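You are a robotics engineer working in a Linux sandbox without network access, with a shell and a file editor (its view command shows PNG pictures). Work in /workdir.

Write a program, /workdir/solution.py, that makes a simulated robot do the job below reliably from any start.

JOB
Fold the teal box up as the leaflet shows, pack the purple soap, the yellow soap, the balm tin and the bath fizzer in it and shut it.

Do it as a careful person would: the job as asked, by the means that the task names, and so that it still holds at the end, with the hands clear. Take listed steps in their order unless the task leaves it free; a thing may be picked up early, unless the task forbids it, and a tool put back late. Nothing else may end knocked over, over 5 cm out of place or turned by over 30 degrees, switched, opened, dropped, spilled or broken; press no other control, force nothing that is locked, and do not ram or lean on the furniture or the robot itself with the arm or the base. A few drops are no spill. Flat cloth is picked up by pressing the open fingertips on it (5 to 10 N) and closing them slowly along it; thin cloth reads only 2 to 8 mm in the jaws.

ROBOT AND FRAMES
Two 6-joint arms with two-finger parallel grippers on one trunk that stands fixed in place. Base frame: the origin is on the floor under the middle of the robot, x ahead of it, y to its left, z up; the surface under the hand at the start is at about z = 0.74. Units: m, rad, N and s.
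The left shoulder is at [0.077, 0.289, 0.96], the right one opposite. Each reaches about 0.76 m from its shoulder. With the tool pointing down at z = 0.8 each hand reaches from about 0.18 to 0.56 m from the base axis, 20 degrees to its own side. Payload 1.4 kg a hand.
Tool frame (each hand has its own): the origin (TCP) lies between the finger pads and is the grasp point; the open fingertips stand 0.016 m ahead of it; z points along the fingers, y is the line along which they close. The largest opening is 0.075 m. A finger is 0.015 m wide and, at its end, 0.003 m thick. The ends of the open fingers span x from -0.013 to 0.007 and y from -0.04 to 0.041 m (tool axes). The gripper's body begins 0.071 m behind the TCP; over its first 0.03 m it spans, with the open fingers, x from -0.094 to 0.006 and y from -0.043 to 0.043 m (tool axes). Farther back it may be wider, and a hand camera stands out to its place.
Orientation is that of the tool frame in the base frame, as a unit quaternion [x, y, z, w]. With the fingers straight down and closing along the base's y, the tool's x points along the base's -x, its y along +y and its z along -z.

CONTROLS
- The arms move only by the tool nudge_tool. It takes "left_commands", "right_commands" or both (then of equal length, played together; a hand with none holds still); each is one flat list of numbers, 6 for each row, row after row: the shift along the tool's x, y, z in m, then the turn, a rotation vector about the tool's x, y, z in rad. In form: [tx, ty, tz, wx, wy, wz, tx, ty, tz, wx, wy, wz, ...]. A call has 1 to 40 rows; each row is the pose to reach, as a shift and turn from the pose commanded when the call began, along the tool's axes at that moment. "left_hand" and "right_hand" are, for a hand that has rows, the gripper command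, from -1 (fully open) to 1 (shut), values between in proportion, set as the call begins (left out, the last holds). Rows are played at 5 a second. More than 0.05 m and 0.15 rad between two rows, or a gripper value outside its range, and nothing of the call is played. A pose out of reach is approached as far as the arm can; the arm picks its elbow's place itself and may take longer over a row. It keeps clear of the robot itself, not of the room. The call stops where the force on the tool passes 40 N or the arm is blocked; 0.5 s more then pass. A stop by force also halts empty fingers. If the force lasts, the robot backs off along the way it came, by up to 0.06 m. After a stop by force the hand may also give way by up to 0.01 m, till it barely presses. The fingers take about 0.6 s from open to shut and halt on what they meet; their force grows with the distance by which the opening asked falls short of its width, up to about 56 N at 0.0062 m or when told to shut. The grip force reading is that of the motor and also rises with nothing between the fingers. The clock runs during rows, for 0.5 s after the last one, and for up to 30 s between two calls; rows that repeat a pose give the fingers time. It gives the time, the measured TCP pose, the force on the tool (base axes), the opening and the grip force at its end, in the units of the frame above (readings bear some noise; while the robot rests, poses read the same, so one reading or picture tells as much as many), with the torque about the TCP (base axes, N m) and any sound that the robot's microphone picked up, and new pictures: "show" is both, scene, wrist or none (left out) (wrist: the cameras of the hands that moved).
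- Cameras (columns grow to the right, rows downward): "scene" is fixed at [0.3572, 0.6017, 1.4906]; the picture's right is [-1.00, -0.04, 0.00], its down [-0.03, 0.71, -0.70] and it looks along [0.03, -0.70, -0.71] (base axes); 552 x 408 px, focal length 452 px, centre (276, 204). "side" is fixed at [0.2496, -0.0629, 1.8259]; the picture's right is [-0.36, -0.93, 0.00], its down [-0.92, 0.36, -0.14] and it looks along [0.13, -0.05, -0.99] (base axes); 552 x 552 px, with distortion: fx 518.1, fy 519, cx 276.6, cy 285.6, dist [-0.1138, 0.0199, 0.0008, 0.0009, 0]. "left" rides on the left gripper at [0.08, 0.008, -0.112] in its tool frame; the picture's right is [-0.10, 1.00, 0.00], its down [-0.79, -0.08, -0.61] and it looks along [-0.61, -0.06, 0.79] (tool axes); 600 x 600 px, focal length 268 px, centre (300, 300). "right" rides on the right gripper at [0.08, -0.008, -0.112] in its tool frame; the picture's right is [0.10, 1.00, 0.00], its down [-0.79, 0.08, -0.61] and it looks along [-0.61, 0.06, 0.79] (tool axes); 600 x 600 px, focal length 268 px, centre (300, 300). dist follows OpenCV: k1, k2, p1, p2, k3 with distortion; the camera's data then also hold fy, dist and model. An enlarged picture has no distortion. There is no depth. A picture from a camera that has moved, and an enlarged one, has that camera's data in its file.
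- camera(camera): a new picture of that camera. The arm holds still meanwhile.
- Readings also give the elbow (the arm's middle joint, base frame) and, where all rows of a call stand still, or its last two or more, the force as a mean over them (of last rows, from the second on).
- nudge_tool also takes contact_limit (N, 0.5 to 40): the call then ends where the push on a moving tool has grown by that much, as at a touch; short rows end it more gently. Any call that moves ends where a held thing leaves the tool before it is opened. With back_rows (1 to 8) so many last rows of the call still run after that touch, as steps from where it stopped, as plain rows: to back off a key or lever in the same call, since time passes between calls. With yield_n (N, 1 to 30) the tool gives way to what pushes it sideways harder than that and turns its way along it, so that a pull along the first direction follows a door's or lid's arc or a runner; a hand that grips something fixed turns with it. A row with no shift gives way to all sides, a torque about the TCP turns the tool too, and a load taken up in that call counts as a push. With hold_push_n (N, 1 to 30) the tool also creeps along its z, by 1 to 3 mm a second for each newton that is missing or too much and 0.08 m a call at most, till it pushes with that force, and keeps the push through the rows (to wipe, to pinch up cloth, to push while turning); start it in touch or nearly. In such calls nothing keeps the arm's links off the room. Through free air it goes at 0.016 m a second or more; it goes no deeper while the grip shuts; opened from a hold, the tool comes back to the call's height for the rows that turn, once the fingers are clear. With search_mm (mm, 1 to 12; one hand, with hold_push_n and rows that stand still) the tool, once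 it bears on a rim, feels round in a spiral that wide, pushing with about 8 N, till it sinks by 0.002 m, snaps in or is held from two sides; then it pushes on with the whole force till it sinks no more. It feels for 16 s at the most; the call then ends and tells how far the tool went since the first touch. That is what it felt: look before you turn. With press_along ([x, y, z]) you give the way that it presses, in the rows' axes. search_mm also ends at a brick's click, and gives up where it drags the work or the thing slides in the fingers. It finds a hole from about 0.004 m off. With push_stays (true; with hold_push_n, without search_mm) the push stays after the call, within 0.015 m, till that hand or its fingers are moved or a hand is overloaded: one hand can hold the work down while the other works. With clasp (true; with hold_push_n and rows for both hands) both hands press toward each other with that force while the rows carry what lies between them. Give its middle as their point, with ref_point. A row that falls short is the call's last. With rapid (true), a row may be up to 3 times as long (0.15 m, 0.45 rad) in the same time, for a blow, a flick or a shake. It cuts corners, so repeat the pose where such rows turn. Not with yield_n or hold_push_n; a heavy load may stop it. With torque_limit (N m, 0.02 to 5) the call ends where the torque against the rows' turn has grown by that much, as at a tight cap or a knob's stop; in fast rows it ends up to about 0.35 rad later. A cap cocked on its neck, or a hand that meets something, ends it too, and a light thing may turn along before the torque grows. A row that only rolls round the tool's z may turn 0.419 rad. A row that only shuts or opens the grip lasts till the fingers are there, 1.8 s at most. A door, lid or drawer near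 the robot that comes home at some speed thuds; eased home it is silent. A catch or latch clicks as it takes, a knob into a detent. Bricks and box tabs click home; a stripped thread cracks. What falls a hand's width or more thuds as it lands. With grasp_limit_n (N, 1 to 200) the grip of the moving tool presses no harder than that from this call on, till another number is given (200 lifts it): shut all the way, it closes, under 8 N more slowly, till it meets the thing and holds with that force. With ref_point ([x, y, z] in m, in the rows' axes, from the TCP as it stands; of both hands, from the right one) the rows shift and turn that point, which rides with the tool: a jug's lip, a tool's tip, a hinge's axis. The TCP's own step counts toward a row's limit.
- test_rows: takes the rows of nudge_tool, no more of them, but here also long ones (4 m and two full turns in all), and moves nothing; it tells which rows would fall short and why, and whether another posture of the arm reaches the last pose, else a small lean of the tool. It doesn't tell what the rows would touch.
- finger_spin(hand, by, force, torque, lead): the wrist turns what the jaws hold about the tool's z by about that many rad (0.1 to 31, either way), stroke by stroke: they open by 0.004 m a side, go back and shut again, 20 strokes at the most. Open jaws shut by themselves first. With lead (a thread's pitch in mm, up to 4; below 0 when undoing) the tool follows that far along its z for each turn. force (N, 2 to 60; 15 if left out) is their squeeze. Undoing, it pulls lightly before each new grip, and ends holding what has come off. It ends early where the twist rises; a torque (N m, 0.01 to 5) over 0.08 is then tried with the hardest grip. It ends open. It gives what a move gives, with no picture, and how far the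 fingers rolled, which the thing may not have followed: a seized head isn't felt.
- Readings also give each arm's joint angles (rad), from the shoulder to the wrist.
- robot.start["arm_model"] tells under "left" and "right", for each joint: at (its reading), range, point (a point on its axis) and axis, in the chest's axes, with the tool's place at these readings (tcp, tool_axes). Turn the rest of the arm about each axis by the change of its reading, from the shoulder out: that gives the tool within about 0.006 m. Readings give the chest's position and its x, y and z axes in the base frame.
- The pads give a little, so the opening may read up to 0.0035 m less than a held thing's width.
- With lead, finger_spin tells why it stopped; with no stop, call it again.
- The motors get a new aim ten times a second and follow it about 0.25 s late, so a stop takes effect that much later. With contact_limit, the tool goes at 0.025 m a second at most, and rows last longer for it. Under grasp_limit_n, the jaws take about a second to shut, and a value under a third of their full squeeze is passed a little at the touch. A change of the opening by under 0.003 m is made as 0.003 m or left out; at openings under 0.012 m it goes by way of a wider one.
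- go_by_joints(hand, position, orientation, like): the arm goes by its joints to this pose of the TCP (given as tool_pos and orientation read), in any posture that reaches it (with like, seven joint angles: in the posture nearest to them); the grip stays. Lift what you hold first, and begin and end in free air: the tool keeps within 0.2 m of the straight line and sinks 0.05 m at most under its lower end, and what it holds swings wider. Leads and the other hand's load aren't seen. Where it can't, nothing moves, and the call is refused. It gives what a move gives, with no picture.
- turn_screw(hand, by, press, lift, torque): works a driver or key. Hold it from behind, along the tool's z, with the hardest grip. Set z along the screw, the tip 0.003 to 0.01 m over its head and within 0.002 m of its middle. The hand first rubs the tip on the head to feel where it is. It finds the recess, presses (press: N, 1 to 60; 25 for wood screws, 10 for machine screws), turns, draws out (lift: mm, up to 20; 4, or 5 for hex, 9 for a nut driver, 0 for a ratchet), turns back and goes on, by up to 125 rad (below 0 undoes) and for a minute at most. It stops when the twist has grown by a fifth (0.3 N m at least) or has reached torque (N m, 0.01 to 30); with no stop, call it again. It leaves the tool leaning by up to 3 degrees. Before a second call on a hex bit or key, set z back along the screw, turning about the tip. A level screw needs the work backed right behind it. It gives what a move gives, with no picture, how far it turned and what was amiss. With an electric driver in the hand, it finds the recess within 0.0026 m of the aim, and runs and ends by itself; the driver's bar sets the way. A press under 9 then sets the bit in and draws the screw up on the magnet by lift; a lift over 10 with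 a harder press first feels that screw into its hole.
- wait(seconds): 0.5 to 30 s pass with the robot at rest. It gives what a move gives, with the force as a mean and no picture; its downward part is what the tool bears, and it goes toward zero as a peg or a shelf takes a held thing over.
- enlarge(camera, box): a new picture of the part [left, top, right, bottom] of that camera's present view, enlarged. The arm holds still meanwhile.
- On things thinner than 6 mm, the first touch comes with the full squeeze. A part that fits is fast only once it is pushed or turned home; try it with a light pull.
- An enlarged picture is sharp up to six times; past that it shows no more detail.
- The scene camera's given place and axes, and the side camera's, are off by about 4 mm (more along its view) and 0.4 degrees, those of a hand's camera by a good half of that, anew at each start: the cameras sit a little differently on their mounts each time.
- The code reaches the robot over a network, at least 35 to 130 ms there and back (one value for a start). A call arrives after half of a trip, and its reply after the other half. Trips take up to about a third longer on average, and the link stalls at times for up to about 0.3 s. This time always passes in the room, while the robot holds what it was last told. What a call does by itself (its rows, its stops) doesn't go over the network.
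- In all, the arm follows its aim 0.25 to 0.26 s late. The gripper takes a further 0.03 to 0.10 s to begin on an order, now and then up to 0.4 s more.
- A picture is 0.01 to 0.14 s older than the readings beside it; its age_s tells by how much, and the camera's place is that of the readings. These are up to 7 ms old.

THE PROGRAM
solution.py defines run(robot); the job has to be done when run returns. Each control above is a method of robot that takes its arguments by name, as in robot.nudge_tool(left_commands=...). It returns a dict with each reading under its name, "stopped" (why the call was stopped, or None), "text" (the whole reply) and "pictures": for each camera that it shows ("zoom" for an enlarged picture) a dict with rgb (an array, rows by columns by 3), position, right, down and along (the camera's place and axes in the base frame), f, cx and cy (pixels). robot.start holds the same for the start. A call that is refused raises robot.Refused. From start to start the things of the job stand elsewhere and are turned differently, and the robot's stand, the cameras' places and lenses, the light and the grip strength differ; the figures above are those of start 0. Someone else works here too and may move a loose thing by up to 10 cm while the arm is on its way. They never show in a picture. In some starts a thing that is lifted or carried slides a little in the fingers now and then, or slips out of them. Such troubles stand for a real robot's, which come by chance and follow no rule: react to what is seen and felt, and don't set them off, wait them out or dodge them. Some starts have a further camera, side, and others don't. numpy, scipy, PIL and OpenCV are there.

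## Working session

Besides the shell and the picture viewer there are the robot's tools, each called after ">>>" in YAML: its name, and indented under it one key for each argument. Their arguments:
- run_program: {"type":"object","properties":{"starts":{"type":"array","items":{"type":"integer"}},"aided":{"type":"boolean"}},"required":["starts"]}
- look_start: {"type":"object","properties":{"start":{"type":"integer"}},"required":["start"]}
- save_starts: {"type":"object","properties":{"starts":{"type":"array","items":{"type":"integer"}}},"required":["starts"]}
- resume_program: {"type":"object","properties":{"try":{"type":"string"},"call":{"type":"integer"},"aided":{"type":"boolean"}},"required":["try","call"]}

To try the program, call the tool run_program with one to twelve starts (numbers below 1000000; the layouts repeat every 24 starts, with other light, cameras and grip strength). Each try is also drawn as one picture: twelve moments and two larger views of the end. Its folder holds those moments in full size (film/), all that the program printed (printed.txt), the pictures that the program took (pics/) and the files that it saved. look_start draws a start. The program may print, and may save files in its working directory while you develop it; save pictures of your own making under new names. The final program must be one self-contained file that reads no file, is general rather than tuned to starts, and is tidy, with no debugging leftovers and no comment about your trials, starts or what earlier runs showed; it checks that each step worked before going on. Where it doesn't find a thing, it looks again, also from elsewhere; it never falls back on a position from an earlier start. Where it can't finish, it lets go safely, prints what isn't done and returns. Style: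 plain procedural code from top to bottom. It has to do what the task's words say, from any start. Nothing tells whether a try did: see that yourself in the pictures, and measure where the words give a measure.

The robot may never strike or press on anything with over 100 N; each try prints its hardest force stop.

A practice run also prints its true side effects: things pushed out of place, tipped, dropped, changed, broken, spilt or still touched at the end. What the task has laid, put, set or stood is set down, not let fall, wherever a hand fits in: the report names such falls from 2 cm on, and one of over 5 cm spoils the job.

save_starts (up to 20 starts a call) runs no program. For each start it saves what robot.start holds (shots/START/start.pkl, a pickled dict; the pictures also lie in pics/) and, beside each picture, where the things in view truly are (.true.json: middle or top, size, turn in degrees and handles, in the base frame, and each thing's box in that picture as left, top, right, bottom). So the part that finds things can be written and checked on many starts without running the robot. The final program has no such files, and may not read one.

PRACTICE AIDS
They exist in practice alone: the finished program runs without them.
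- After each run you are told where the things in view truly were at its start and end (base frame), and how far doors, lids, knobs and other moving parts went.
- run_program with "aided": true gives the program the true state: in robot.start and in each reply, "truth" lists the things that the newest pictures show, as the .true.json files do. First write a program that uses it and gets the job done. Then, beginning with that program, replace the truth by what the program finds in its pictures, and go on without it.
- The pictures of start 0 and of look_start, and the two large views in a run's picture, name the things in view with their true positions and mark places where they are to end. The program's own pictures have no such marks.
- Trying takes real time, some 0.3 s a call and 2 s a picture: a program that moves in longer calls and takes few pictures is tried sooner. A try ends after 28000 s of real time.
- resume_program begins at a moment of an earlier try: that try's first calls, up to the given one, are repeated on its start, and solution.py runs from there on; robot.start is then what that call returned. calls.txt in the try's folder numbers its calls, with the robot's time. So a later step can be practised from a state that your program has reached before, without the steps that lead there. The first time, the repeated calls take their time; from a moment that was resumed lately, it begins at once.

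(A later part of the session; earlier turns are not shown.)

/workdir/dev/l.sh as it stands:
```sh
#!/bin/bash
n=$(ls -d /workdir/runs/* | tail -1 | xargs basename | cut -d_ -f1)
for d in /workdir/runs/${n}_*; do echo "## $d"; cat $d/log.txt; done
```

>>> run_program:
  starts: [24,26,28,31,32,34]
  aided: true

```text
start 24: the program ran to its end; ended at 213 s after 194 calls; force stops 0; side effects: none; picture: runs/119_start24/film.png
truly, at the start (base frame, m): teal box middle [0.394, 0.01, 0.741], turned -111.0 degrees; purple soap middle [0.426, 0.179, 0.751], turned 137.0 degrees; teal box inside top [0.396, 0.009, 0.743], turned -111.0 degrees; yellow soap middle [0.253, -0.265, 0.751], turned -175.0 degrees; balm tin middle [0.245, 0.231, 0.75], turned 130.0 degrees; bath fizzer middle [0.486, -0.266, 0.752], turned 159.0 degrees; teal box right side middle [0.354, -0.096, 0.741], turned to 0.0 degrees (shut 90.0, open 0.0); teal box right front ear middle [0.26, -0.06, 0.741], turned to -0.0 degrees (shut 90.0, open 0.0); teal box right back ear middle [0.445, -0.13, 0.741], turned to 0.0 degrees (shut 90.0, open 0.0); teal box left front ear middle [0.34, 0.151, 0.741], turned to -0.0 degrees (shut 90.0, open 0.0); teal box front wall middle [0.302, 0.045, 0.741], turned to -0.0 degrees (shut 90.0, open 0.0); teal box wall top middle [0.279, 0.054, 0.741], turned to -0.0 degrees (shut 90.0, open 0.0); teal box inner wall middle [0.256, 0.062, 0.741], turned to 0.0 degrees (shut 90.0, open 0.0); teal box left side middle [0.434, 0.116, 0.741], turned to 0.0 degrees (shut 90.0, open 0.0); teal box back wall middle [0.486, -0.025, 0.741], turned to -0.0 degrees (shut 90.0, open 0.0); teal box right lid wing middle [0.538, -0.156, 0.741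], turned to 0.0 degrees (shut 90.0, open 0.0)
truly, at the end (base frame, m): teal box middle [0.394, 0.01, 0.741], turned -111.0 degrees; purple soap middle [0.426, 0.179, 0.751], turned 137.0 degrees; teal box inside top [0.396, 0.009, 0.743], turned -111.0 degrees; yellow soap middle [0.258, -0.239, 0.761], turned -172.0 degrees; balm tin middle [0.245, 0.231, 0.75], turned 130.0 degrees; bath fizzer middle [0.282, -0.374, 0.752], turned 56.0 degrees; teal box left front ear middle [0.34, 0.151, 0.741], turned to -0.0 degrees (shut 90.0, open 0.0); teal box right side middle [0.354, -0.096, 0.741], turned to 0.0 degrees (shut 90.0, open 0.0); teal box left side middle [0.434, 0.116, 0.741], turned to 0.0 degrees (shut 90.0, open 0.0); teal box right back ear middle [0.445, -0.13, 0.741], turned to 0.0 degrees (shut 90.0, open 0.0); teal box front wall middle [0.302, 0.045, 0.741], turned to -0.0 degrees (shut 90.0, open 0.0); teal box wall top middle [0.279, 0.054, 0.741], turned to -0.0 degrees (shut 90.0, open 0.0); teal box inner wall middle [0.256, 0.062, 0.741], turned to 0.0 degrees (shut 90.0, open 0.0); teal box right front ear middle [0.26, -0.06, 0.741], turned to -0.0 degrees (shut 90.0, open 0.0); teal box back wall middle [0.486, -0.025, 0.741], turned to -0.0 degrees (shut 90.0, open 0.0); teal box left back ear middle [0.525, 0.081, 0.741], turned to 0.0 degrees (shut 90.0, open 0.0)
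truly, parts that move: teal box right side turns from 90 (shut) to 0 (open) degrees: 0 at the start, 0 to 0 on the way, 0 at the end; teal box right front ear turns from 90 (shut) to 0 (open) degrees: -0 at the start, -0 to -0 on the way, -0 at the end; teal box right back ear turns from 90 (shut) to 0 (open) degrees: 0 at the start, 0 to 0 on the way, 0 at the end; teal box left front ear turns from 90 (shut) to 0 (open) degrees: -0 at the start, -0 to -0 on the way, -0 at the end; teal box front wall turns from 90 (shut) to 0 (open) degrees: -0 at the start, -0 to -0 on the way, -0 at the end; teal box wall top turns from 90 (shut) to 0 (open) degrees: -0 at the start, -0 to -0 on the way, -0 at the end; teal box inner wall turns from 90 (shut) to 0 (open) degrees: 0 at the start, 0 to 0 on the way, 0 at the end; teal box left side turns from 90 (shut) to 0 (open) degrees: 0 at the start, 0 to 0 on the way, 0 at the end

start 26: the program ran to its end; ended at 909 s after 623 calls; force stops 0; side effects: none; picture: runs/119_start26/film.png
truly, at the start (base frame, m): teal box middle [0.337, 0.037, 0.741], turned -92.0 degrees; purple soap middle [0.291, 0.367, 0.751], turned -171.0 degrees; teal box inside top [0.339, 0.037, 0.743], turned -92.0 degrees; yellow soap middle [0.244, -0.247, 0.751], turned -47.0 degrees; balm tin middle [0.493, 0.247, 0.75], turned -131.0 degrees; bath fizzer middle [0.365, -0.213, 0.752], turned -140.0 degrees; teal box right side middle [0.334, -0.076, 0.741], turned to 0.0 degrees (shut 90.0, open 0.0); teal box right front ear middle [0.234, -0.073, 0.741], turned to -0.0 degrees (shut 90.0, open 0.0); teal box right back ear middle [0.431, -0.078, 0.741], turned to 0.0 degrees (shut 90.0, open 0.0); teal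 box left side middle [0.34, 0.15, 0.741], turned to 0.0 degrees (shut 90.0, open 0.0); teal box left front ear middle [0.24, 0.153, 0.741], turned to -0.0 degrees (shut 90.0, open 0.0); teal box front wall middle [0.239, 0.04, 0.741], turned to -0.0 degrees (shut 90.0, open 0.0); teal box back wall middle [0.435, 0.034, 0.741], turned to -0.0 degrees (shut 90.0, open 0.0); teal box wall top middle [0.214, 0.041, 0.741], turned to -0.0 degrees (shut 90.0, open 0.0); teal box inner wall middle [0.19, 0.041, 0.741], turned to 0.0 degrees (shut 90.0, open 0.0); teal box left back ear middle [0.438, 0.147, 0.741], turned to 0.0 degrees (shut 90.0, open 0.0)
truly, at the end (base frame, m): teal box middle [0.38, -0.044, 0.741], turned 0.0 degrees; purple soap middle [0.339, -0.017, 0.754], turned 177.0 degrees; teal box inside top [0.38, -0.043, 0.743], turned 0.0 degrees; yellow soap middle [0.338, -0.067, 0.754], turned 0.0 degrees; balm tin middle [0.418, -0.01, 0.753], turned -124.0 degrees; bath fizzer middle [0.41, -0.065, 0.755], turned -160.0 degrees; teal box left lid wing middle [0.296, 0.139, 0.788], turned to 98.8 degrees (shut 90.0, open 0.0); teal box lid flap middle [0.381, 0.215, 0.814], turned to 45.8 degrees (shut 90.0, open 0.0); teal box wall top middle [0.379, -0.118, 0.785], turned to 80.8 degrees (shut 90.0, open 0.0); teal box left front ear middle [0.314, -0.117, 0.764], turned to 89.5 degrees (shut 90.0, open 0.0); teal box inner wall middle [0.379, -0.114, 0.764], turned to 98.2 degrees (shut 90.0, open 0.0); teal box front wall middle [0.379, -0.121, 0.763], turned to 89.4 degrees (shut 90.0, open 0.0); teal box lid middle [0.381, 0.142, 0.772], turned to 14.7 degrees (shut 90.0, open 0.0); teal box left side middle [0.288, -0.044, 0.763], turned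 to 88.6 degrees (shut 90.0, open 0.0); teal box left back ear middle [0.312, 0.033, 0.763], turned to 81.4 degrees (shut 90.0, open 0.0); teal box right front ear middle [0.444, -0.118, 0.764], turned to 89.9 degrees (shut 90.0, open 0.0)
truly, parts that move: teal box right side turns from 90 (shut) to 0 (open) degrees: 0 at the start, 0 to 136.3 on the way, 88.4 at the end; teal box right front ear turns from 90 (shut) to 0 (open) degrees: -0 at the start, -4.1 to 159.6 on the way, 89.9 at the end; teal box right back ear turns from 90 (shut) to 0 (open) degrees: 0 at the start, -4.1 to 134.3 on the way, 75.4 at the end; teal box left side turns from 90 (shut) to 0 (open) degrees: 0 at the start, 0 to 136.3 on the way, 88.6 at the end; teal box left front ear turns from 90 (shut) to 0 (open) degrees: -0 at the start, -4 to 149.8 on the way, 89.5 at the end; teal box front wall turns from 90 (shut) to 0 (open) degrees: -0 at the start, -0 to 89.9 on the way, 89.4 at the end; teal box back wall turns from 90 (shut) to 0 (open) degrees: -0 at the start, -2.1 to 28.3 on the way, 6.5 at the end; teal box wall top turns from 90 (shut) to 0 (open) degrees: -0 at the start, -0 to 97.5 on the way, 80.8 at the end

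start 28: the program ran to its end; ended at 894 s after 624 calls; force stops 0; side effects: none; picture: runs/119_start28/film.png
truly, at the start (base frame, m): teal box middle [0.456, -0.064, 0.741], turned -102.0 degrees; purple soap middle [0.367, 0.288, 0.751], turned 32.0 degrees; teal box inside top [0.458, -0.064, 0.743], turned -102.0 degrees; yellow soap middle [0.516, -0.263, 0.751], turned -139.0 degrees; balm tin middle [0.615, 0.089, 0.75], turned 100.0 degrees; bath fizzer middle [0.488, -0.423, 0.752], turned 87.0 degrees; teal box right front ear middle [0.334, -0.152, 0.741], turned to -0.0 degrees (shut 90.0, open 0.0); teal box left front ear middle [0.383, 0.068, 0.741], turned to -0.0 degrees (shut 90.0, open 0.0); teal box right side middle [0.432, -0.174, 0.741], turned to 0.0 degrees (shut 90.0, open 0.0); teal box inner wall middle [0.312, -0.032, 0.741], turned to 0.0 degrees (shut 90.0, open 0.0); teal box wall top middle [0.336, -0.037, 0.741], turned to -0.0 degrees (shut 90.0, open 0.0); teal box front wall middle [0.36, -0.042, 0.741], turned to -0.0 degrees (shut 90.0, open 0.0); teal box left side middle [0.481, 0.047, 0.741], turned to 0.0 degrees (shut 90.0, open 0.0); teal box right back ear middle [0.527, -0.195, 0.741], turned to 0.0 degrees (shut 90.0, open 0.0); teal box back wall middle [0.552, -0.085, 0.741], turned to -0.0 degrees (shut 90.0, open 0.0); teal box left back ear middle [0.576, 0.026, 0.741], turned to 0.0 degrees (shut 90.0, open 0.0)
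truly, at the end (base frame, m): teal box middle [0.37, -0.107, 0.741], turned -1.0 degrees; purple soap middle [0.41, -0.07, 0.754], turned -1.0 degrees; teal box inside top [0.37, -0.106, 0.743], turned -1.0 degrees; yellow soap middle [0.409, -0.124, 0.754], turned 179.0 degrees; balm tin middle [0.331, -0.071, 0.753], turned 122.0 degrees; bath fizzer middle [0.327, -0.127, 0.755], turned 170.0 degrees; teal box left lid wing middle [0.287, -0.102, 0.775], turned to 101.0 degrees (shut 90.0, open 0.0); teal box lid middle [0.371, -0.1, 0.79], turned to 88.6 degrees (shut 90.0, open 0.0); teal box wall top middle [0.369, -0.181, 0.785], turned to 89.3 degrees (shut 90.0, open 0.0); teal box lid flap middle [0.369, -0.172, 0.779], turned to 89.3 degrees (shut 90.0, open 0.0); teal box left front ear middle [0.304, -0.18, 0.763], turned to 89.5 degrees (shut 90.0, open 0.0); teal box left side middle [0.279, -0.106, 0.763], turned to 89.1 degrees (shut 90.0, open 0.0); teal box inner wall middle [0.369, -0.177, 0.763], turned to 89.7 degrees (shut 90.0, open 0.0); teal box front wall middle [0.369, -0.184, 0.763], turned to 89.3 degrees (shut 90.0, open 0.0); teal box left back ear middle [0.304, -0.033, 0.763], turned to 89.3 degrees (shut 90.0, open 0.0); teal box back wall middle [0.372, -0.03, 0.763], turned to 86.7 degrees (shut 90.0, open 0.0)
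truly, parts that move: teal box right front ear turns from 90 (shut) to 0 (open) degrees: -0 at the start, -2.4 to 158.4 on the way, 89.5 at the end; teal box left front ear turns from 90 (shut) to 0 (open) degrees: -0 at the start, -3.1 to 146.7 on the way, 89.5 at the end; teal box right side turns from 90 (shut) to 0 (open) degrees: 0 at the start, 0 to 135.5 on the way, 89.1 at the end; teal box inner wall turns from 90 (shut) to 0 (open) degrees: 0 at the start, 0 to 109.3 on the way, 89.7 at the end; teal box wall top turns from 90 (shut) to 0 (open) degrees: -0 at the start, -0 to 98 on the way, 89.3 at the end; teal box front wall turns from 90 (shut) to 0 (open) degrees: -0 at the start, -0 to 92.1 on the way, 89.3 at the end; teal box left side turns from 90 (shut) to 0 (open) degrees: 0 at the start, 0 to 135.9 on the way, 89.1 at the end; teal box right back ear turns from 90 (shut) to 0 (open) degrees: 0 at the start, -2.4 to 148.3 on the way, 89.3 at the end

start 31: the program ran to its end; ended at 925 s after 647 calls; force stops 0; side effects: none; picture: runs/119_start31/film.png
truly, at the start (base frame, m): teal box middle [0.338, -0.02, 0.741], turned -121.0 degrees; purple soap middle [0.295, 0.186, 0.751], turned -87.0 degrees; teal box inside top [0.339, -0.021, 0.743], turned -121.0 degrees; yellow soap middle [0.467, -0.314, 0.751], turned 113.0 degrees; balm tin middle [0.441, 0.221, 0.75], turned -100.0 degrees; bath fizzer middle [0.371, -0.275, 0.752], turned 64.0 degrees; teal box left front ear middle [0.31, 0.128, 0.741], turned to -0.0 degrees (shut 90.0, open 0.0); teal box left side middle [0.396, 0.077, 0.741], turned to 0.0 degrees (shut 90.0, open 0.0); teal box front wall middle [0.253, 0.031, 0.741], turned to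 -0.0 degrees (shut 90.0, open 0.0); teal box wall top middle [0.232, 0.043, 0.741], turned to -0.0 degrees (shut 90.0, open 0.0); teal box inner wall middle [0.211, 0.056, 0.741], turned to 0.0 degrees (shut 90.0, open 0.0); teal box right back ear middle [0.363, -0.167, 0.741], turned to 0.0 degrees (shut 90.0, open 0.0); teal box right side middle [0.279, -0.117, 0.741], turned to 0.0 degrees (shut 90.0, open 0.0); teal box right lid wing middle [0.451, -0.209, 0.741], turned to 0.0 degrees (shut 90.0, open 0.0); teal box left back ear middle [0.479, 0.026, 0.741], turned to 0.0 degrees (shut 90.0, open 0.0); teal box back wall middle [0.422, -0.071, 0.741], turned to -0.0 degrees (shut 90.0, open 0.0)
truly, at the end (base frame, m): teal box middle [0.379, -0.066, 0.741], turned 0.0 degrees; purple soap middle [0.416, -0.031, 0.754], turned 1.0 degrees; teal box inside top [0.379, -0.064, 0.743], turned 0.0 degrees; yellow soap middle [0.337, -0.088, 0.754], turned -179.0 degrees; balm tin middle [0.341, -0.034, 0.753], turned -89.0 degrees; bath fizzer middle [0.413, -0.085, 0.755], turned 57.0 degrees; teal box wall top middle [0.379, -0.139, 0.785], turned to 90.5 degrees (shut 90.0, open 0.0); teal box left front ear middle [0.314, -0.139, 0.763], turned to 89.5 degrees (shut 90.0, open 0.0); teal box left lid wing middle [0.295, -0.063, 0.767], turned to 100.9 degrees (shut 90.0, open 0.0); teal box left side middle [0.287, -0.066, 0.763], turned to 89.1 degrees (shut 90.0, open 0.0); teal box lid middle [0.379, -0.06, 0.783], turned to 91.8 degrees (shut 90.0, open 0.0); teal box lid flap middle [0.379, -0.132, 0.765], turned to 88.3 degrees (shut 90.0, open 0.0); teal box inner wall middle [0.379, -0.135, 0.763], turned to 88.6 degrees (shut 90.0, open 0.0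); teal box front wall middle [0.379, -0.143, 0.763], turned to 89.3 degrees (shut 90.0, open 0.0); teal box left back ear middle [0.311, 0.008, 0.763], turned to 89.5 degrees (shut 90.0, open 0.0); teal box right front ear middle [0.443, -0.139, 0.763], turned to 89.5 degrees (shut 90.0, open 0.0)
truly, parts that move: teal box left front ear turns from 90 (shut) to 0 (open) degrees: -0 at the start, -9.5 to 147.7 on the way, 89.5 at the end; teal box left side turns from 90 (shut) to 0 (open) degrees: 0 at the start, 0 to 138.9 on the way, 89.1 at the end; teal box front wall turns from 90 (shut) to 0 (open) degrees: -0 at the start, -0 to 91.3 on the way, 89.3 at the end; teal box wall top turns from 90 (shut) to 0 (open) degrees: -0 at the start, -0 to 98.2 on the way, 90.5 at the end; teal box inner wall turns from 90 (shut) to 0 (open) degrees: 0 at the start, 0 to 108.6 on the way, 88.6 at the end; teal box right back ear turns from 90 (shut) to 0 (open) degrees: 0 at the start, -4.6 to 148.6 on the way, 89.5 at the end; teal box right side turns from 90 (shut) to 0 (open) degrees: 0 at the start, 0 to 136.6 on the way, 89.1 at the end; teal box right lid wing turns from 90 (shut) to 0 (open) degrees: 0 at the start, 0 to 171.2 on the way, 99 at the end

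start 32: the program ran to its end; ended at 884 s after 641 calls; force stops 0; side effects: none; picture: runs/119_start32/film.png
truly, at the start (base frame, m): teal box middle [0.383, 0.05, 0.741], turned -90.0 degrees; purple soap middle [0.28, 0.381, 0.751], turned 131.0 degrees; teal box inside top [0.385, 0.05, 0.743], turned -90.0 degrees; yellow soap middle [0.314, -0.124, 0.751], turned 79.0 degrees; balm tin middle [0.337, 0.262, 0.75], turned 87.0 degrees; bath fizzer middle [0.252, -0.205, 0.752], turned 98.0 degrees; teal box right front ear middle [0.283, -0.063, 0.741], turned to -0.0 degrees (shut 90.0, open 0.0); teal box left front ear middle [0.283, 0.163, 0.741], turned to -0.0 degrees (shut 90.0, open 0.0); teal box wall top middle [0.26, 0.05, 0.741], turned to -0.0 degrees (shut 90.0, open 0.0); teal box front wall middle [0.285, 0.05, 0.741], turned to -0.0 degrees (shut 90.0, open 0.0); teal box left side middle [0.383, 0.163, 0.741], turned to 0.0 degrees (shut 90.0, open 0.0); teal box inner wall middle [0.236, 0.05, 0.741], turned to 0.0 degrees (shut 90.0, open 0.0); teal box right side middle [0.383, -0.063, 0.741], turned to 0.0 degrees (shut 90.0, open 0.0); teal box left back ear middle [0.481, 0.163, 0.741], turned to 0.0 degrees (shut 90.0, open 0.0); teal box right back ear middle [0.481, -0.063, 0.741], turned to 0.0 degrees (shut 90.0, open 0.0); teal box back wall middle [0.482, 0.05, 0.741], turned to -0.0 degrees (shut 90.0, open 0.0)
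truly, at the end (base frame, m): teal box middle [0.37, -0.078, 0.741], turned -1.0 degrees; purple soap middle [0.415, -0.04, 0.754], turned 180.0 degrees; teal box inside top [0.37, -0.076, 0.743], turned -1.0 degrees; yellow soap middle [0.33, -0.094, 0.754], turned -1.0 degrees; balm tin middle [0.333, -0.038, 0.753], turned 96.0 degrees; bath fizzer middle [0.406, -0.095, 0.755], turned 52.0 degrees; teal box wall top middle [0.369, -0.151, 0.785], turned to 88.4 degrees (shut 90.0, open 0.0); teal box left front ear middle [0.305, -0.15, 0.763], turned to 89.5 degrees (shut 90.0, open 0.0); teal box left lid wing middle [0.285, -0.073, 0.767], turned to 97.3 degrees (shut 90.0, open 0.0); teal box lid middle [0.37, -0.071, 0.784], turned to 92.6 degrees (shut 90.0, open 0.0); teal box left side middle [0.278, -0.077, 0.763], turned to 89.1 degrees (shut 90.0, open 0.0); teal box lid flap middle [0.369, -0.143, 0.766], turned to 87.1 degrees (shut 90.0, open 0.0); teal box inner wall middle [0.369, -0.147, 0.764], turned to 90.6 degrees (shut 90.0, open 0.0); teal box front wall middle [0.369, -0.154, 0.763], turned to 89.3 degrees (shut 90.0, open 0.0); teal box left back ear middle [0.304, -0.003, 0.763], turned to 89.4 degrees (shut 90.0, open 0.0); teal box right front ear middle [0.434, -0.152, 0.763], turned to 89.5 degrees (shut 90.0, open 0.0)
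truly, parts that move: teal box right front ear turns from 90 (shut) to 0 (open) degrees: -0 at the start, -2.2 to 155.6 on the way, 89.5 at the end; teal box left front ear turns from 90 (shut) to 0 (open) degrees: -0 at the start, -1.9 to 145.4 on the way, 89.5 at the end; teal box wall top turns from 90 (shut) to 0 (open) degrees: -0 at the start, -0 to 98.6 on the way, 88.4 at the end; teal box front wall turns from 90 (shut) to 0 (open) degrees: -0 at the start, -0 to 92.1 on the way, 89.3 at the end; teal box left side turns from 90 (shut) to 0 (open) degrees: 0 at the start, 0 to 135.2 on the way, 89.1 at the end; teal box inner wall turns from 90 (shut) to 0 (open) degrees: 0 at the start, 0 to 108.9 on the way, 90.6 at the end; teal box right side turns from 90 (shut) to 0 (open) degrees: 0 at the start, 0 to 135.4 on the way, 89.1 at the end; teal box left back ear turns from 90 (shut) to 0 (open) degrees: 0 at the start, -1.9 to 146.2 on the way, 89.4 at the end

start 34: the program ran to its end; ended at 824 s after 569 calls; force stops 0; side effects: none; picture: runs/119_start34/film.png
truly, at the start (base frame, m): teal box middle [0.43, 0.084, 0.741], turned -94.0 degrees; purple soap middle [0.534, 0.324, 0.751], turned -108.0 degrees; teal box inside top [0.431, 0.084, 0.743], turned -94.0 degrees; yellow soap middle [0.508, -0.258, 0.751], turned 133.0 degrees; balm tin middle [0.377, 0.331, 0.75], turned -15.0 degrees; bath fizzer middle [0.49, -0.114, 0.752], turned 73.0 degrees; teal box left front ear middle [0.337, 0.203, 0.741], turned to -0.0 degrees (shut 90.0, open 0.0); teal box left side middle [0.437, 0.197, 0.741], turned to 0.0 degrees (shut 90.0, open 0.0); teal box front wall middle [0.332, 0.091, 0.741], turned to -0.0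 degrees (shut 90.0, open 0.0); teal box wall top middle [0.307, 0.092, 0.741], turned to -0.0 degrees (shut 90.0, open 0.0); teal box inner wall middle [0.282, 0.094, 0.741], turned to 0.0 degrees (shut 90.0, open 0.0); teal box right front ear middle [0.322, -0.022, 0.741], turned to -0.0 degrees (shut 90.0, open 0.0); teal box right side middle [0.422, -0.029, 0.741], turned to 0.0 degrees (shut 90.0, open 0.0); teal box left back ear middle [0.535, 0.19, 0.741], turned to 0.0 degrees (shut 90.0, open 0.0); teal box back wall middle [0.528, 0.077, 0.741], turned to -0.0 degrees (shut 90.0, open 0.0); teal box right back ear middle [0.52, -0.035, 0.741], turned to 0.0 degrees (shut 90.0, open 0.0)
truly, at the end (base frame, m): teal box middle [0.368, -0.069, 0.741], turned 2.0 degrees; purple soap middle [0.331, -0.037, 0.754], turned -178.0 degrees; teal box inside top [0.368, -0.068, 0.743], turned 2.0 degrees; yellow soap middle [0.405, -0.086, 0.754], turned -179.0 degrees; balm tin middle [0.408, -0.032, 0.753], turned -19.0 degrees; bath fizzer middle [0.329, -0.093, 0.755], turned -20.0 degrees; teal box wall top middle [0.37, -0.143, 0.785], turned to 89.1 degrees (shut 90.0, open 0.0); teal box left front ear middle [0.306, -0.144, 0.763], turned to 89.5 degrees (shut 90.0, open 0.0); teal box left lid wing middle [0.284, -0.068, 0.767], turned to 100.1 degrees (shut 90.0, open 0.0); teal box lid middle [0.368, -0.063, 0.783], turned to 92.5 degrees (shut 90.0, open 0.0); teal box left side middle [0.277, -0.072, 0.763], turned to 89.2 degrees (shut 90.0, open 0.0); teal box lid flap middle [0.37, -0.135, 0.765], turned to 87.3 degrees (shut 90.0, open 0.0); teal box inner wall middle [0.37, -0.139, 0.763], turned to 89.9 degrees (shut 90.0, open 0.0); teal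 box front wall middle [0.371, -0.146, 0.763], turned to 89.3 degrees (shut 90.0, open 0.0); teal box left back ear middle [0.299, 0.002, 0.763], turned to 89.4 degrees (shut 90.0, open 0.0); teal box right front ear middle [0.435, -0.141, 0.763], turned to 89.5 degrees (shut 90.0, open 0.0)
truly, parts that move: teal box left front ear turns from 90 (shut) to 0 (open) degrees: -0 at the start, -3.5 to 150.4 on the way, 89.5 at the end; teal box left side turns from 90 (shut) to 0 (open) degrees: 0 at the start, 0 to 136 on the way, 89.2 at the end; teal box front wall turns from 90 (shut) to 0 (open) degrees: -0 at the start, -0 to 92 on the way, 89.3 at the end; teal box wall top turns from 90 (shut) to 0 (open) degrees: -0 at the start, -0 to 99.7 on the way, 89.1 at the end; teal box inner wall turns from 90 (shut) to 0 (open) degrees: 0 at the start, 0 to 109.2 on the way, 89.9 at the end; teal box right front ear turns from 90 (shut) to 0 (open) degrees: -0 at the start, -2.9 to 149 on the way, 89.5 at the end; teal box right side turns from 90 (shut) to 0 (open) degrees: 0 at the start, 0 to 135.8 on the way, 88.9 at the end; teal box left back ear turns from 90 (shut) to 0 (open) degrees: 0 at the start, -3.4 to 143.1 on the way, 89.4 at the end
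```

```bash
cd /workdir; dev/l.sh | grep "##\|!!\| end \|DONE\|Failed" | grep -v "LOOK True\|heard: click" | cut -c1-170
```

```text
## /workdir/runs/119_start24
58 !!FAILED park ['yellow soap'] the yellow soap is not between the fingers
64 !!UNSEEN yellow soap
75 !!FAILED park ['yellow soap'] the yellow soap has been moved
84 !!UNSEEN yellow soap
104 !!FAILED park ['yellow soap'] the yellow soap was not found
110 !!UNSEEN yellow soap
121 !!FAILED park ['yellow soap'] the yellow soap has been moved
130 !!UNSEEN yellow soap
140 !!FAILED park ['yellow soap'] the yellow soap has been moved
149 !!UNSEEN yellow soap
170 !!FAILED park ['yellow soap'] the yellow soap was not found
176 !!UNSEEN yellow soap
197 !!FAILED park ['yellow soap'] the yellow soap was not found
202 !!UNSEEN yellow soap
213 !!FAILED park ['yellow soap'] the yellow soap has been moved
    clear_table(); fold_tray(); pack_things(); shut_lid(); ALL('end'); LOG('DONE')
    raise Failed(f'the {name} has been moved')
<run_path>.Failed: the yellow soap has been moved
## /workdir/runs/119_start26
70 !!STOP 54 stopped in row 5 (left hand): the held thing left the tool; the commanded pose is now the measured one []
73 !!FAILED park ['balm tin'] a move was cut short
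81 !!FAILED park ['balm tin'] the balm tin has been moved
332 !!FAILED fold_ears ['right'] the right ears do not stay in
804 !!FAILED crease_back [] the back wall could not be creased
839 !!FAILED crease_back [] the back wall could not be creased
874 !!FAILED crease_back [] the back wall could not be creased
909 !!FAILED crease_back [] the back wall could not be creased
    clear_table(); fold_tray(); pack_things(); shut_lid(); ALL('end'); LOG('DONE')
    raise Failed('the back wall could not be creased')
<run_path>.Failed: the back wall could not be creased
## /workdir/runs/119_start28
88 !!FAILED park ['balm tin'] the balm tin has been moved
628 !!FAILED fold_flap ['right wing'] the right wing does not stay in
894 end bw=86.7 fw=89.3 iw=89.7 lbe=89.3 lfe=89.5 ls=89.1 lw=101.0 lid=88.6 tuck=89.3 wt=89.3 [[0.37, -0.107, 0.741], -1.0, 0]
894 DONE
## /workdir/runs/119_start31
704 !!FAILED fold_flap ['left wing'] the left wing does not come up
736 !!FAILED fold_flap ['left wing'] the left wing does not go over
924 end fw=89.3 iw=88.6 lbe=89.5 lfe=89.5 ls=89.1 lw=100.9 lid=91.8 rfe=89.5 tuck=88.3 wt=90.5 [[0.379, -0.066, 0.741], 0.0, 0]
924 DONE
## /workdir/runs/119_start32
602 !!FAILED fold_flap ['right wing'] the right wing does not stay in
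863 !!FAILED shut_box [] the lid does not stay shut
873 !!FAILED shut_box [] the lid does not stay shut
883 end fw=89.3 iw=90.6 lbe=89.4 lfe=89.5 ls=89.1 lw=97.3 lid=92.6 rfe=89.5 tuck=87.1 wt=88.4 [[0.37, -0.078, 0.741], -1.0, 0]
883 DONE
## /workdir/runs/119_start34
581 !!LIMIT left joint 4 0.0 call 384 fold_over
823 end fw=89.3 iw=89.9 lbe=89.4 lfe=89.5 ls=89.2 lw=100.1 lid=92.5 rfe=89.5 tuck=87.3 wt=89.1 [[0.368, -0.069, 0.741], 2.0, 0]
823 DONE
```

```bash
cd /workdir; cat src/e_carry.py src/bb_things.py; sed -n 1,22p runs/119_start24/log.txt | cut -c1-200
```

```text
# ---------------------------------------------------------------- moving the things

PAD = np.array([-0.003, 0.0, 0.009])  # the middle of a grip on a thing, in the tool frame
PARKING = {'left': [(0.29, 0.44), (0.39, 0.44), (0.29, 0.54), (0.39, 0.54)],
           'right': [(0.28, -0.37), (0.38, -0.37), (0.28, -0.47), (0.38, -0.47)]}
SLOTS = {'left': [(0.031, 0.042), (0.031, -0.034)], 'right': [(-0.02, 0.042), (-0.02, -0.034)]}


def find_thing(name):
    """Look for a thing from above both sides of the table, and from elsewhere if it isn't there."""
    for R, place in ((DOWN, (0.38, 0.30, 0.97)), (Ry(-30) @ DOWN, (0.49, 0.18, 0.95)),
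                     (Rz(-60) @ DOWN, (0.32, 0.42, 0.94)), (Rz(-90) @ DOWN, (0.36, 0.15, 0.94)),
                     (Rz(40) @ Ry(-20) @ DOWN, (0.46, 0.36, 0.95)), (DOWN, (0.42, 0.12, 0.93)),
                     (DOWN, (0.30, 0.14, 0.95))):
        seen = spot_things(views_from(R, place))
        S.things.update(seen)
        if name in seen:
            return
    raise Failed(f'the {name} was not found')


def grasp(place, camera, lean, height=0.0):
    """The fingers round a thing at this place, with the camera toward `camera` degrees."""
    R = Rz(camera - 180) @ DOWN @ Ry(lean)
    return pose(R, [place[0], place[1], TABLE + 0.014 + height] - R @ PAD)


def best_camera(h, name, place, lean, aligned):
    """The cost and the camera's direction of the handiest grasp at a place; `aligned` keeps it along the yaw."""
    inward = 180 + np.degrees(np.arctan2(place[1] - 0.3 * SIGN[h], place[0] - 0.06))
    rolls = (np.degrees(place[2]) - inward + 90) % 180 - 90 + np.array([-180, 0, 180]) if aligned else range(-120, 121, 10)

    def cost(roll):
        M = grasp(place, inward + roll, lean)
        margin = min(reach_margin(h, M), reach_margin(h, shifted(M, [0, 0, 0.07])))
        ahead = apply(M, [CAMERA, BODY])[:, 0]
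        tips = apply(M, [[0, 0.043, 0], [0, -0.043, 0]])[:, :2]
        room = min([np.linalg.norm(tips - p[:2], axis=1).min() for n, p in S.things.items() if n != name] + [0.05])
        return (0.02 * abs(roll) + 100 * (abs(roll) > 150) + 3 * max(0, 4 - margin) + 0.2 * max(0, 18 - margin)
                + 1000 * (max(0, 0.18 - ahead.min()) + 0.05 - room) + 100 * (h == 'right') * max(0, ahead.max() - 0.48))

    return min((cost(roll), inward + roll) for roll in rolls)


def plan_carry(h, name, goal, packing):
    """The lean of the hand and the camera's directions at the start and at the goal."""
    plans = []
    for lean in (0,) if packing else (0, 15, -15, 30, -30):
        first = best_camera(h, name, S.things[name], lean, THINGS[name].long)
        last = best_camera(h, name, goal, lean, THINGS[name].long or packing)
        plans.append((first[0] + last[0] + 0.1 * abs(lean), lean, first[1], last[1]))
    return min(plans)[1:]


def look_at(h, name):
    """Measure a thing from where the hand hovers, or else search for it. Tells how far it is from where it was."""
    place = S.things[name]
    seen = spot_things(take_views([h]))
    S.things.update(seen)
    if name not in seen:
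        LOG('!!UNSEEN', name)
        find_thing(name)
        return np.inf
    return np.linalg.norm(seen[name][:2] - place[:2])


def pick_up(h, name, goal, packing):
    """Look at the thing from close by and grip it. Gives the plan for carrying it."""
    lean, camera, _ = plan_carry(h, name, goal, packing)
    move({h: grasp(S.things[name], camera, lean, 0.07)}, {h: OPEN}, by_joints=True, linger=1)
    if look_at(h, name) > 0.015:
        raise Failed(f'the {name} has been moved')
    lean, camera, last = plan_carry(h, name, goal, packing)
    move({h: grasp(S.things[name], camera, lean, 0.06)}, by_joints=True)
    move({h: grasp(S.things[name], camera, lean)}, step=0.02, linger=1)
    move({}, {h: SHUT}, linger=3, grasp_limit_n=15)
    LOG('gripped', name, S.things[name], lean, round(camera), round(last), jaws(h))
    if abs(jaws(h) - THINGS[name].width) > 0.006:
        raise Failed(f'the {name} is not between the fingers')
    return lean, camera, last


def carry(h, name, goal, gate=None):
    """Carry a thing low over the table and set it down at the goal (x, y, yaw).

    A gate is the way into the box: a point outside it, a point inside it and the height between them."""
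    lean, first, last = pick_up(h, name, goal, gate is not None)
    start, steps = S.things[name], np.linspace(0, 1, 9)
    places = start[:2] + steps[:, None] * ((gate[0] if gate else goal)[:2] - start[:2])
    crowded = any(np.linalg.norm(places - p[:2], axis=1).min() < 0.08 for n, p in S.things.items() if n != name)
    path = [grasp(p, first + t * (last - first), lean, 0.034 if crowded else 0.014) for p, t in zip(places, steps)]
    if gate:
        path += [grasp(p, last, lean, gate[2]) for p in (gate[0], gate[0], gate[1], goal)]
    move({h: path}, step=0.025)
    move({h: grasp(goal, last, lean, 0.002 if gate else -0.001)}, step=0.012, linger=1)
    LOG('down', name, jaws(h), apply(where(h), PAD), felt(h).round(1))
    move({}, {h: THINGS[name].width + 0.011}, linger=1, grasp_limit_n=200)
    move({h: grasp(goal, last, lean, 0.08)}, step=0.025)
    S.things[name] = goal
    move({}, {h: OPEN}, linger=1)
    off = look_at(h, name)
    LOG('lies', name, off)


def parked(name):
    x, y, _ = S.things[name]
    return x < 0.42 and (y > 0.41 or y < -0.34)


def park(name):
    """Move a thing to the side, out of the way of the box."""
    if name not in S.things:
        find_thing(name)
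    if not parked(name):
        h = 'left' if S.things[name][1] > 0 else 'right'
        others = np.array([p[:2] for n, p in S.things.items() if n != name] + [(0, 0)])
        place = max(PARKING[h], key=lambda p: min(0.09, np.linalg.norm(others - p, axis=1).min()))
        carry(h, name, np.array([*place, 0.0]))
        go_home()
    if not parked(name):
        raise Failed(f'the {name} could not be moved aside')


def packed(name):
    x, y, _ = apply(np.linalg.inv(box_frame()), [*S.things[name][:2], TABLE])
    return abs(x) < 0.05 and abs(y) < 0.065


def pack(name):
    """Put a thing in a free quarter of the box: over the front wall from the right, between the ears from the left."""
    place_box(TURNED_PLACE, 0.025)
    if not packed(name):
        B, h = box_frame(), 'left' if S.things[name][1] > S.place[1] else 'right'
        others = np.array([p[:2] for n, p in S.things.items() if n != name])
        x, y = max(SLOTS[h] + SLOTS[OTHER[h]],
                   key=lambda p: min(0.045, np.linalg.norm(others - apply(B, [*p, 0])[:2], axis=1).min()))
        lane, height = (0, 0.036) if h == 'left' else (y, 0.05)
        goal = np.array([*apply(B, [x, y, 0])[:2], S.place[2] + np.pi / 2])
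        move({OTHER[h]: aside(OTHER[h])}, by_joints=True)
        carry(h, name, goal, (apply(B, [0.125 * SIGN[h], lane, 0]), apply(B, [x, lane, 0]), height))
    if not packed(name):
        raise Failed(f'the {name} is not in the box')


# ---------------------------------------------------------------- the things to pack, in pictures

def outline(length, width, radius, heights):
    """Points round a thing with rounded corners, at these heights above its foot."""
    points = []
    for angle in np.arange(7.5, 360, 15):
        way = np.array(cos_sin(angle))
        points += [[*(np.sign(way) * [length / 2 - radius, width / 2 - radius] + radius * way), z] for z in heights]
    return np.array(points)


THINGS = {
    'purple soap': SimpleNamespace(width=0.042, long=True, seen=outline(0.0635, 0.0395, 0.004, (0.002, 0.021))),
    'yellow soap': SimpleNamespace(width=0.042, long=True, seen=outline(0.0635, 0.0395, 0.004, (0.002, 0.021))),
    'balm tin': SimpleNamespace(width=0.043, long=False, seen=outline(0.043, 0.043, 0.0215, (0.02,))),
    'bath fizzer': SimpleNamespace(width=0.046, long=False, seen=outline(0.045, 0.045, 0.0225, (0.002, 0.023)))}
WAYS = np.array(cos_sin(np.arange(0, 360, 15)))


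def colour_masks(view):
    """Where each thing's colour is in a view, and where there is bare table or card."""
    logs = np.log(view.rgb + 4)
    red, blue = logs[..., 0] - logs[..., 1], logs[..., 2] - logs[..., 1]
    green = view.rgb[..., 1]
    wood = (red > 0.1) & (red < 0.33) & (blue < -0.28) & (blue > -0.65) & (green > 30)
    card = view.teal > 0.08
    light = np.float32(wood * green + card * 1.3 * green)
    light = (cv2.blur(light, (91, 91)) + 1) / (cv2.blur(np.float32(wood | card), (91, 91)) + 0.01)
    return {'purple soap': (blue > 0.1) & (red > 0.08),
            'yellow soap': (blue < -0.78) & (green > 0.5 * light),
            'balm tin': (blue > -0.27) & (np.abs(red - 0.04) < 0.13) & (green > light),
            'bath fizzer': (red > 0.25) & (blue > -0.22) & (blue < 0.1) & (green > 0.4 * light),
            'wood': wood, 'ground': wood | card}


def on_level(view, C, uv, z):
    """The point at this height that a pixel shows."""
    ray = C[:3, :3] @ [*(uv - view.centre) / view.f, 1]
    return C[:3, 3] + ray * (z - C[2, 3]) / min(ray[2], -0.01)


def fit_thing(view, C, name, hull):
    """The place (x, y, yaw) at which the thing has this outline in the view, and the misfit in metres."""
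    start = on_level(view, C, hull.mean(0), TABLE + 0.015)
    scale = (start - C[:3, 3]) @ C[:3, 2] / view.f
    target = (hull @ WAYS).max(0)

    def misses(x):
        points = THINGS[name].seen @ turn([0, 0, x[2]]).T + [x[0], x[1], TABLE]
        return scale * ((project(view, C, points) @ WAYS).max(0) - target)

    x = min(([*start[:2], yaw] for yaw in np.arange(0, 3.1, 0.26)), key=lambda x: np.std(misses(x)))
    for _ in range(4):
        J = np.array([(misses(x + d) - misses(x)) / 1e-4 for d in 1e-4 * np.eye(3)]).T
        x = x - np.linalg.solve(J.T @ J + 1e-5 * np.eye(3), J.T @ misses(x))
    return x, np.sqrt(np.mean(misses(x) ** 2)), scale


def spot_things(views):
    """The best sighting of each thing that lies in full view on the table or the card."""
    best = {}
    for view in views:
        C, masks = camera_pose(view), colour_masks(view)
        for name in THINGS:
            mask = cv2.morphologyEx(np.uint8(masks[name]), cv2.MORPH_CLOSE, np.ones((5, 5), np.uint8))
            for contour in cv2.findContours(mask, cv2.RETR_EXTERNAL, cv2.CHAIN_APPROX_SIMPLE)[0]:
                hull = cv2.convexHull(contour)
                if not 100 < cv2.contourArea(hull) < 30000 or hull.min() < 2 or hull.max() > len(mask) - 3:
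                    continue
                hull = hull[:, 0] + 0.5
                place, misfit, scale = fit_thing(view, C, name, hull)
                ring = hull[(hull @ WAYS).argmax(0)] + WAYS.T * 0.007 / scale
                free = lookup(np.float32(masks['ground']), ring[None]).mean()
                doubt = misfit + 2 * scale + 0.008 * (1 - free)
                if misfit < 0.0023 and free > 0.75 and 0.1 < place[0] < 0.8 and doubt < best.get(name, [1])[0]:
                    best[name] = doubt, place
    return {name: place for name, (_, place) in best.items()}
34 gripped bath fizzer [ 0.4853 -0.2634  0.1964] 0 265 162 0.045
41 down bath fizzer 0.045 [ 0.2765 -0.371   0.7524] [0.1 0.4 1.3]
45 lies bath fizzer 0.003
58 gripped yellow soap [ 0.249  -0.2631  0.0932] 15 185 180 0.0
58 !!FAILED park ['yellow soap'] the yellow soap is not between the fingers
64 !!UNSEEN yellow soap
75 !!FAILED park ['yellow soap'] the yellow soap has been moved
84 !!UNSEEN yellow soap
104 !!FAILED park ['yellow soap'] the yellow soap was not found
110 !!UNSEEN yellow soap
121 !!FAILED park ['yellow soap'] the yellow soap has been moved
130 !!UNSEEN yellow soap
140 !!FAILED park ['yellow soap'] the yellow soap has been moved
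149 !!UNSEEN yellow soap
170 !!FAILED park ['yellow soap'] the yellow soap was not found
176 !!UNSEEN yellow soap
197 !!FAILED park ['yellow soap'] the yellow soap was not found
202 !!UNSEEN yellow soap
213 !!FAILED park ['yellow soap'] the yellow soap has been moved
213 9, in run
    try: main(robot)
         ~~~~^^^^^^^
```

```bash
cd /workdir; grep -n "ears" runs/119_start26/log.txt | cut -c1-200; awk '/checkpoint flaps/{f=1} f' runs/119_start26/log.txt | grep -v "LOOK True" | cut -c1-200 | head -20; for s in 28 31 32 34; do echo == $s; awk '/checkpoint flaps/{f=1} f' runs/119_start$s/log.txt | grep "lifted\| back \|handed\| down \| lid bw\| lid fw\|found\|checkp" | cut -c1-170; done
```

```text
48:282 ears lbe=81.4 lfe=86.5 ls=73.1 rbe=-1.0 rfe=-1.0 rs=80.7 [[0.383, 0.072, 0.742], -87.0, 0]
51:332 ears lbe=81.3 lfe=86.4 ls=73.1 rbe=75.2 rfe=21.2 rs=81.0 [[0.386, 0.075, 0.742], -87.0, 0]
52:332 !!FAILED fold_ears ['right'] the right ears do not stay in
55:367 ears lbe=81.3 lfe=86.4 ls=73.1 rbe=75.2 rfe=92.2 rs=70.5 [[0.386, 0.075, 0.742], -87.0, 0]
56:367 == checkpoint fold_ears call 246
774 == checkpoint flaps call 527
776 found [ 0.3734 -0.0642  1.5333] {'tuck': 63, 'back': -1, 'lid': 0}
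784 gripped 0.002
792 lifted bw=23.0 lid=42.9 tuck=25.0 lw=98.8 rw=101.0 [0.  1.9 7.9]
804 found [ 0.3732 -0.0637  1.5336] {'back': 10, 'lid': 12}
804 back fw=89.4 iw=98.1 lbe=81.1 lfe=89.5 ls=88.6 lw=98.8 lid=15.2 rfe=89.9 tuck=45.2 wt=80.8 [[0.381, -0.055, 0.741], 0.0, 0]
804 !!FAILED crease_back [] the back wall could not be creased
809 found [ 0.3733 -0.0639  1.5353] {'tuck': 48, 'back': 8, 'lid': 13}
817 gripped 0.002
826 lifted bw=23.3 lid=43.1 tuck=24.7 lw=98.8 rw=101.0 [-0.4  2.4  8.1]
839 found [ 0.3729 -0.061   1.5329] {'back': 10, 'lid': 10}
839 back fw=89.4 iw=98.1 lbe=81.4 lfe=89.5 ls=88.6 lw=98.8 lid=14.5 rfe=89.9 tuck=44.7 wt=80.8 [[0.38, -0.052, 0.741], 0.0, 0]
839 !!FAILED crease_back [] the back wall could not be creased
844 found [ 0.3734 -0.0609  1.5354] {'tuck': 46, 'back': 9, 'lid': 13}
852 gripped 0.002
861 lifted bw=23.4 lid=42.8 tuck=24.2 lw=98.8 rw=101.0 [-0.2  2.3  7.9]
874 found [ 0.3732 -0.0579  1.5336] {'back': 9, 'lid': 11}
874 back fw=89.4 iw=98.2 lbe=81.4 lfe=89.5 ls=88.6 lw=98.8 lid=14.3 rfe=89.9 tuck=45.8 wt=80.8 [[0.38, -0.048, 0.741], 0.0, 0]
874 !!FAILED crease_back [] the back wall could not be creased
879 found [ 0.3734 -0.0574  1.5353] {'tuck': 48, 'back': 8, 'lid': 13}
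== 28
791 == checkpoint flaps call 538
793 found [ 0.375  -0.0619  1.5689] {'tuck': 66, 'back': 0, 'lid': -1}
810 lifted bw=50.0 lid=9.7 tuck=31.0 lw=101.1 rw=99.9 [-0.5  1.8  3.7]
823 found [ 0.3751 -0.063   1.5689] {'back': 20, 'lid': -2}
823 back fw=89.3 iw=89.8 lbe=81.8 lfe=89.5 ls=88.9 lw=101.1 lid=-0.6 rw=99.9 tuck=49.6 wt=89.2 [[0.373, -0.07, 0.741], -1.0, 0]
823 == checkpoint back call 559
826 found [ 0.375  -0.0637  1.5695] {'back': 19, 'lid': -1}
826 lid fw=89.3 iw=89.8 lbe=81.8 lfe=89.5 ls=88.9 lw=101.1 lid=-0.6 rw=99.9 tuck=49.6 wt=89.2 [[0.373, -0.07, 0.741], -1.0, 0]
827 found [ 0.375  -0.0636  1.5693] {'back': 20, 'lid': -2}
870 handed bw=88.9 lid=77.9 tuck=112.8 [-0.0179  0.0602] [ 0.1 -1.4 -6.1]
876 down bw=87.0 lid=88.1 tuck=89.9 [0.0083 0.0425] [ -1.1  -3.6 -13.5]
894 found [ 0.371  -0.0987  1.5749] {'back': 123, 'lid': 76}
894 lid bw=86.7 fw=89.3 iw=89.7 lbe=89.3 lfe=89.5 ls=89.1 lw=101.0 lid=88.6 tuck=89.3 wt=89.3 [[0.37, -0.107, 0.741], -1.0, 0]
== 31
824 == checkpoint flaps call 562
826 found [ 0.3778 -0.0552  1.5653] {'tuck': 65, 'back': 0, 'lid': -1}
842 lifted bw=50.4 lid=9.1 tuck=31.1 lw=101.0 rw=99.0 [-0.4  1.6  4.1]
856 found [ 0.3774 -0.0554  1.565 ] {'back': 21, 'lid': -3}
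856 back fw=89.3 iw=88.5 lbe=83.3 lfe=89.5 ls=89.1 lw=101.0 lid=-0.6 rw=99.0 tuck=49.3 wt=90.5 [[0.378, -0.054, 0.741], 0.0, 0]
856 == checkpoint back call 583
859 found [ 0.3777 -0.0555  1.5654] {'back': 21, 'lid': -3}
859 lid fw=89.3 iw=88.5 lbe=83.3 lfe=89.5 ls=89.1 lw=101.0 lid=-0.6 rw=99.0 tuck=49.3 wt=90.5 [[0.378, -0.054, 0.741], 0.0, 0]
861 found [ 0.3777 -0.0554  1.5659] {'back': 22, 'lid': -3}
902 handed bw=90.1 lid=81.7 tuck=95.1 [-0.0127  0.0546] [ 0.3 -0.2 -2.8]
907 down bw=89.3 lid=91.8 tuck=88.3 [0.014  0.0339] [-0.3 -0.2 -0.7]
924 found [ 0.3775 -0.0664  1.5572] {'back': 89, 'lid': 90}
924 lid fw=89.3 iw=88.6 lbe=89.5 lfe=89.5 ls=89.1 lw=100.9 lid=91.8 rfe=89.5 tuck=88.3 wt=90.5 [[0.379, -0.066, 0.741], 0.0, 0]
== 32
764 == checkpoint flaps call 512
766 found [ 0.3728 -0.0613  1.5751] {'tuck': 66, 'back': 0, 'lid': 0}
782 lifted bw=50.1 lid=8.9 tuck=31.9 lw=97.3 rw=97.2 [0.5 1.7 4.1]
795 found [ 0.3732 -0.0651  1.5742] {'back': 21, 'lid': -2}
795 back fw=89.3 iw=90.6 lbe=84.3 lfe=89.5 ls=89.1 lw=97.3 lid=-0.6 rw=97.2 tuck=50.5 wt=88.4 [[0.37, -0.067, 0.741], -1.0, 0]
795 == checkpoint back call 533
798 found [ 0.373  -0.0652  1.5752] {'back': 21, 'lid': -2}
798 lid fw=89.3 iw=90.6 lbe=84.3 lfe=89.5 ls=89.1 lw=97.3 lid=-0.6 rw=97.2 tuck=50.5 wt=88.4 [[0.37, -0.067, 0.741], -1.0, 0]
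799 found [ 0.373  -0.0651  1.5752] {'back': 21, 'lid': -2}
841 handed bw=88.8 lid=82.4 tuck=93.6 [-0.0131  0.0549] [ 0.  -0.4 -2.5]
846 down bw=88.1 lid=92.6 tuck=87.1 [0.0136 0.034 ] [-0.2 -0.1 -1. ]
863 found [ 0.3733 -0.074   1.5789] {'back': 87, 'lid': 89}
863 lid fw=89.3 iw=90.6 lbe=89.4 lfe=89.5 ls=89.1 lw=97.3 lid=92.6 rfe=89.5 tuck=87.1 wt=88.4 [[0.37, -0.078, 0.741], -1.0, 0]
870 found [ 0.3727 -0.0741  1.58  ] {'back': 87, 'lid': 92}
870 lid fw=89.3 iw=90.6 lbe=89.4 lfe=89.5 ls=89.1 lw=97.3 lid=92.6 rfe=89.5 tuck=87.1 wt=88.4 [[0.37, -0.078, 0.741], -1.0, 0]
873 found [ 0.3733 -0.0742  1.579 ] {'back': 87, 'lid': 89}
873 lid fw=89.3 iw=90.6 lbe=89.4 lfe=89.5 ls=89.1 lw=97.3 lid=92.6 rfe=89.5 tuck=87.1 wt=88.4 [[0.37, -0.078, 0.741], -1.0, 0]
880 found [ 0.3725 -0.0742  1.5798] {'back': 87, 'lid': 92}
880 lid fw=89.3 iw=90.6 lbe=89.4 lfe=89.5 ls=89.1 lw=97.3 lid=92.6 rfe=89.5 tuck=87.1 wt=88.4 [[0.37, -0.078, 0.741], -1.0, 0]
883 found [ 0.3726 -0.0742  1.5802] {'back': 87, 'lid': 92}
883 lid fw=89.3 iw=90.6 lbe=89.4 lfe=89.5 ls=89.1 lw=97.3 lid=92.6 rfe=89.5 tuck=87.1 wt=88.4 [[0.37, -0.078, 0.741], -1.0, 0]
== 34
724 == checkpoint flaps call 484
726 found [ 0.3759 -0.0588  1.5929] {'tuck': 68, 'back': 2, 'lid': -3}
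742 lifted bw=38.5 lid=21.5 tuck=31.1 lw=100.1 rw=99.0 [-0.6  1.4  5. ]
755 found [ 0.3747 -0.061   1.5931] {'back': 15, 'lid': 3}
755 back fw=89.3 iw=89.9 lbe=82.4 lfe=89.5 ls=89.0 lw=100.1 lid=6.9 rw=99.0 tuck=50.0 wt=89.1 [[0.369, -0.061, 0.741], 2.0, 0]
755 == checkpoint back call 505
758 found [ 0.3748 -0.0608  1.5934] {'back': 15, 'lid': 4}
758 lid fw=89.3 iw=89.9 lbe=82.4 lfe=89.5 ls=89.0 lw=100.1 lid=6.9 rw=99.0 tuck=50.0 wt=89.1 [[0.369, -0.061, 0.741], 2.0, 0]
760 found [ 0.3748 -0.0608  1.5935] {'back': 15, 'lid': 4}
802 handed bw=89.3 lid=82.4 tuck=94.1 [-0.0124  0.0545] [ 0.2 -0.3 -2.8]
806 down bw=88.4 lid=92.5 tuck=87.3 [0.0142 0.0342] [-0.4 -0.1  0.3]
823 found [ 0.3737 -0.0688  1.5842] {'back': 88, 'lid': 91}
823 lid fw=89.3 iw=89.9 lbe=89.4 lfe=89.5 ls=89.2 lw=100.1 lid=92.5 rfe=89.5 tuck=87.3 wt=89.1 [[0.368, -0.069, 0.741], 2.0, 0]
```

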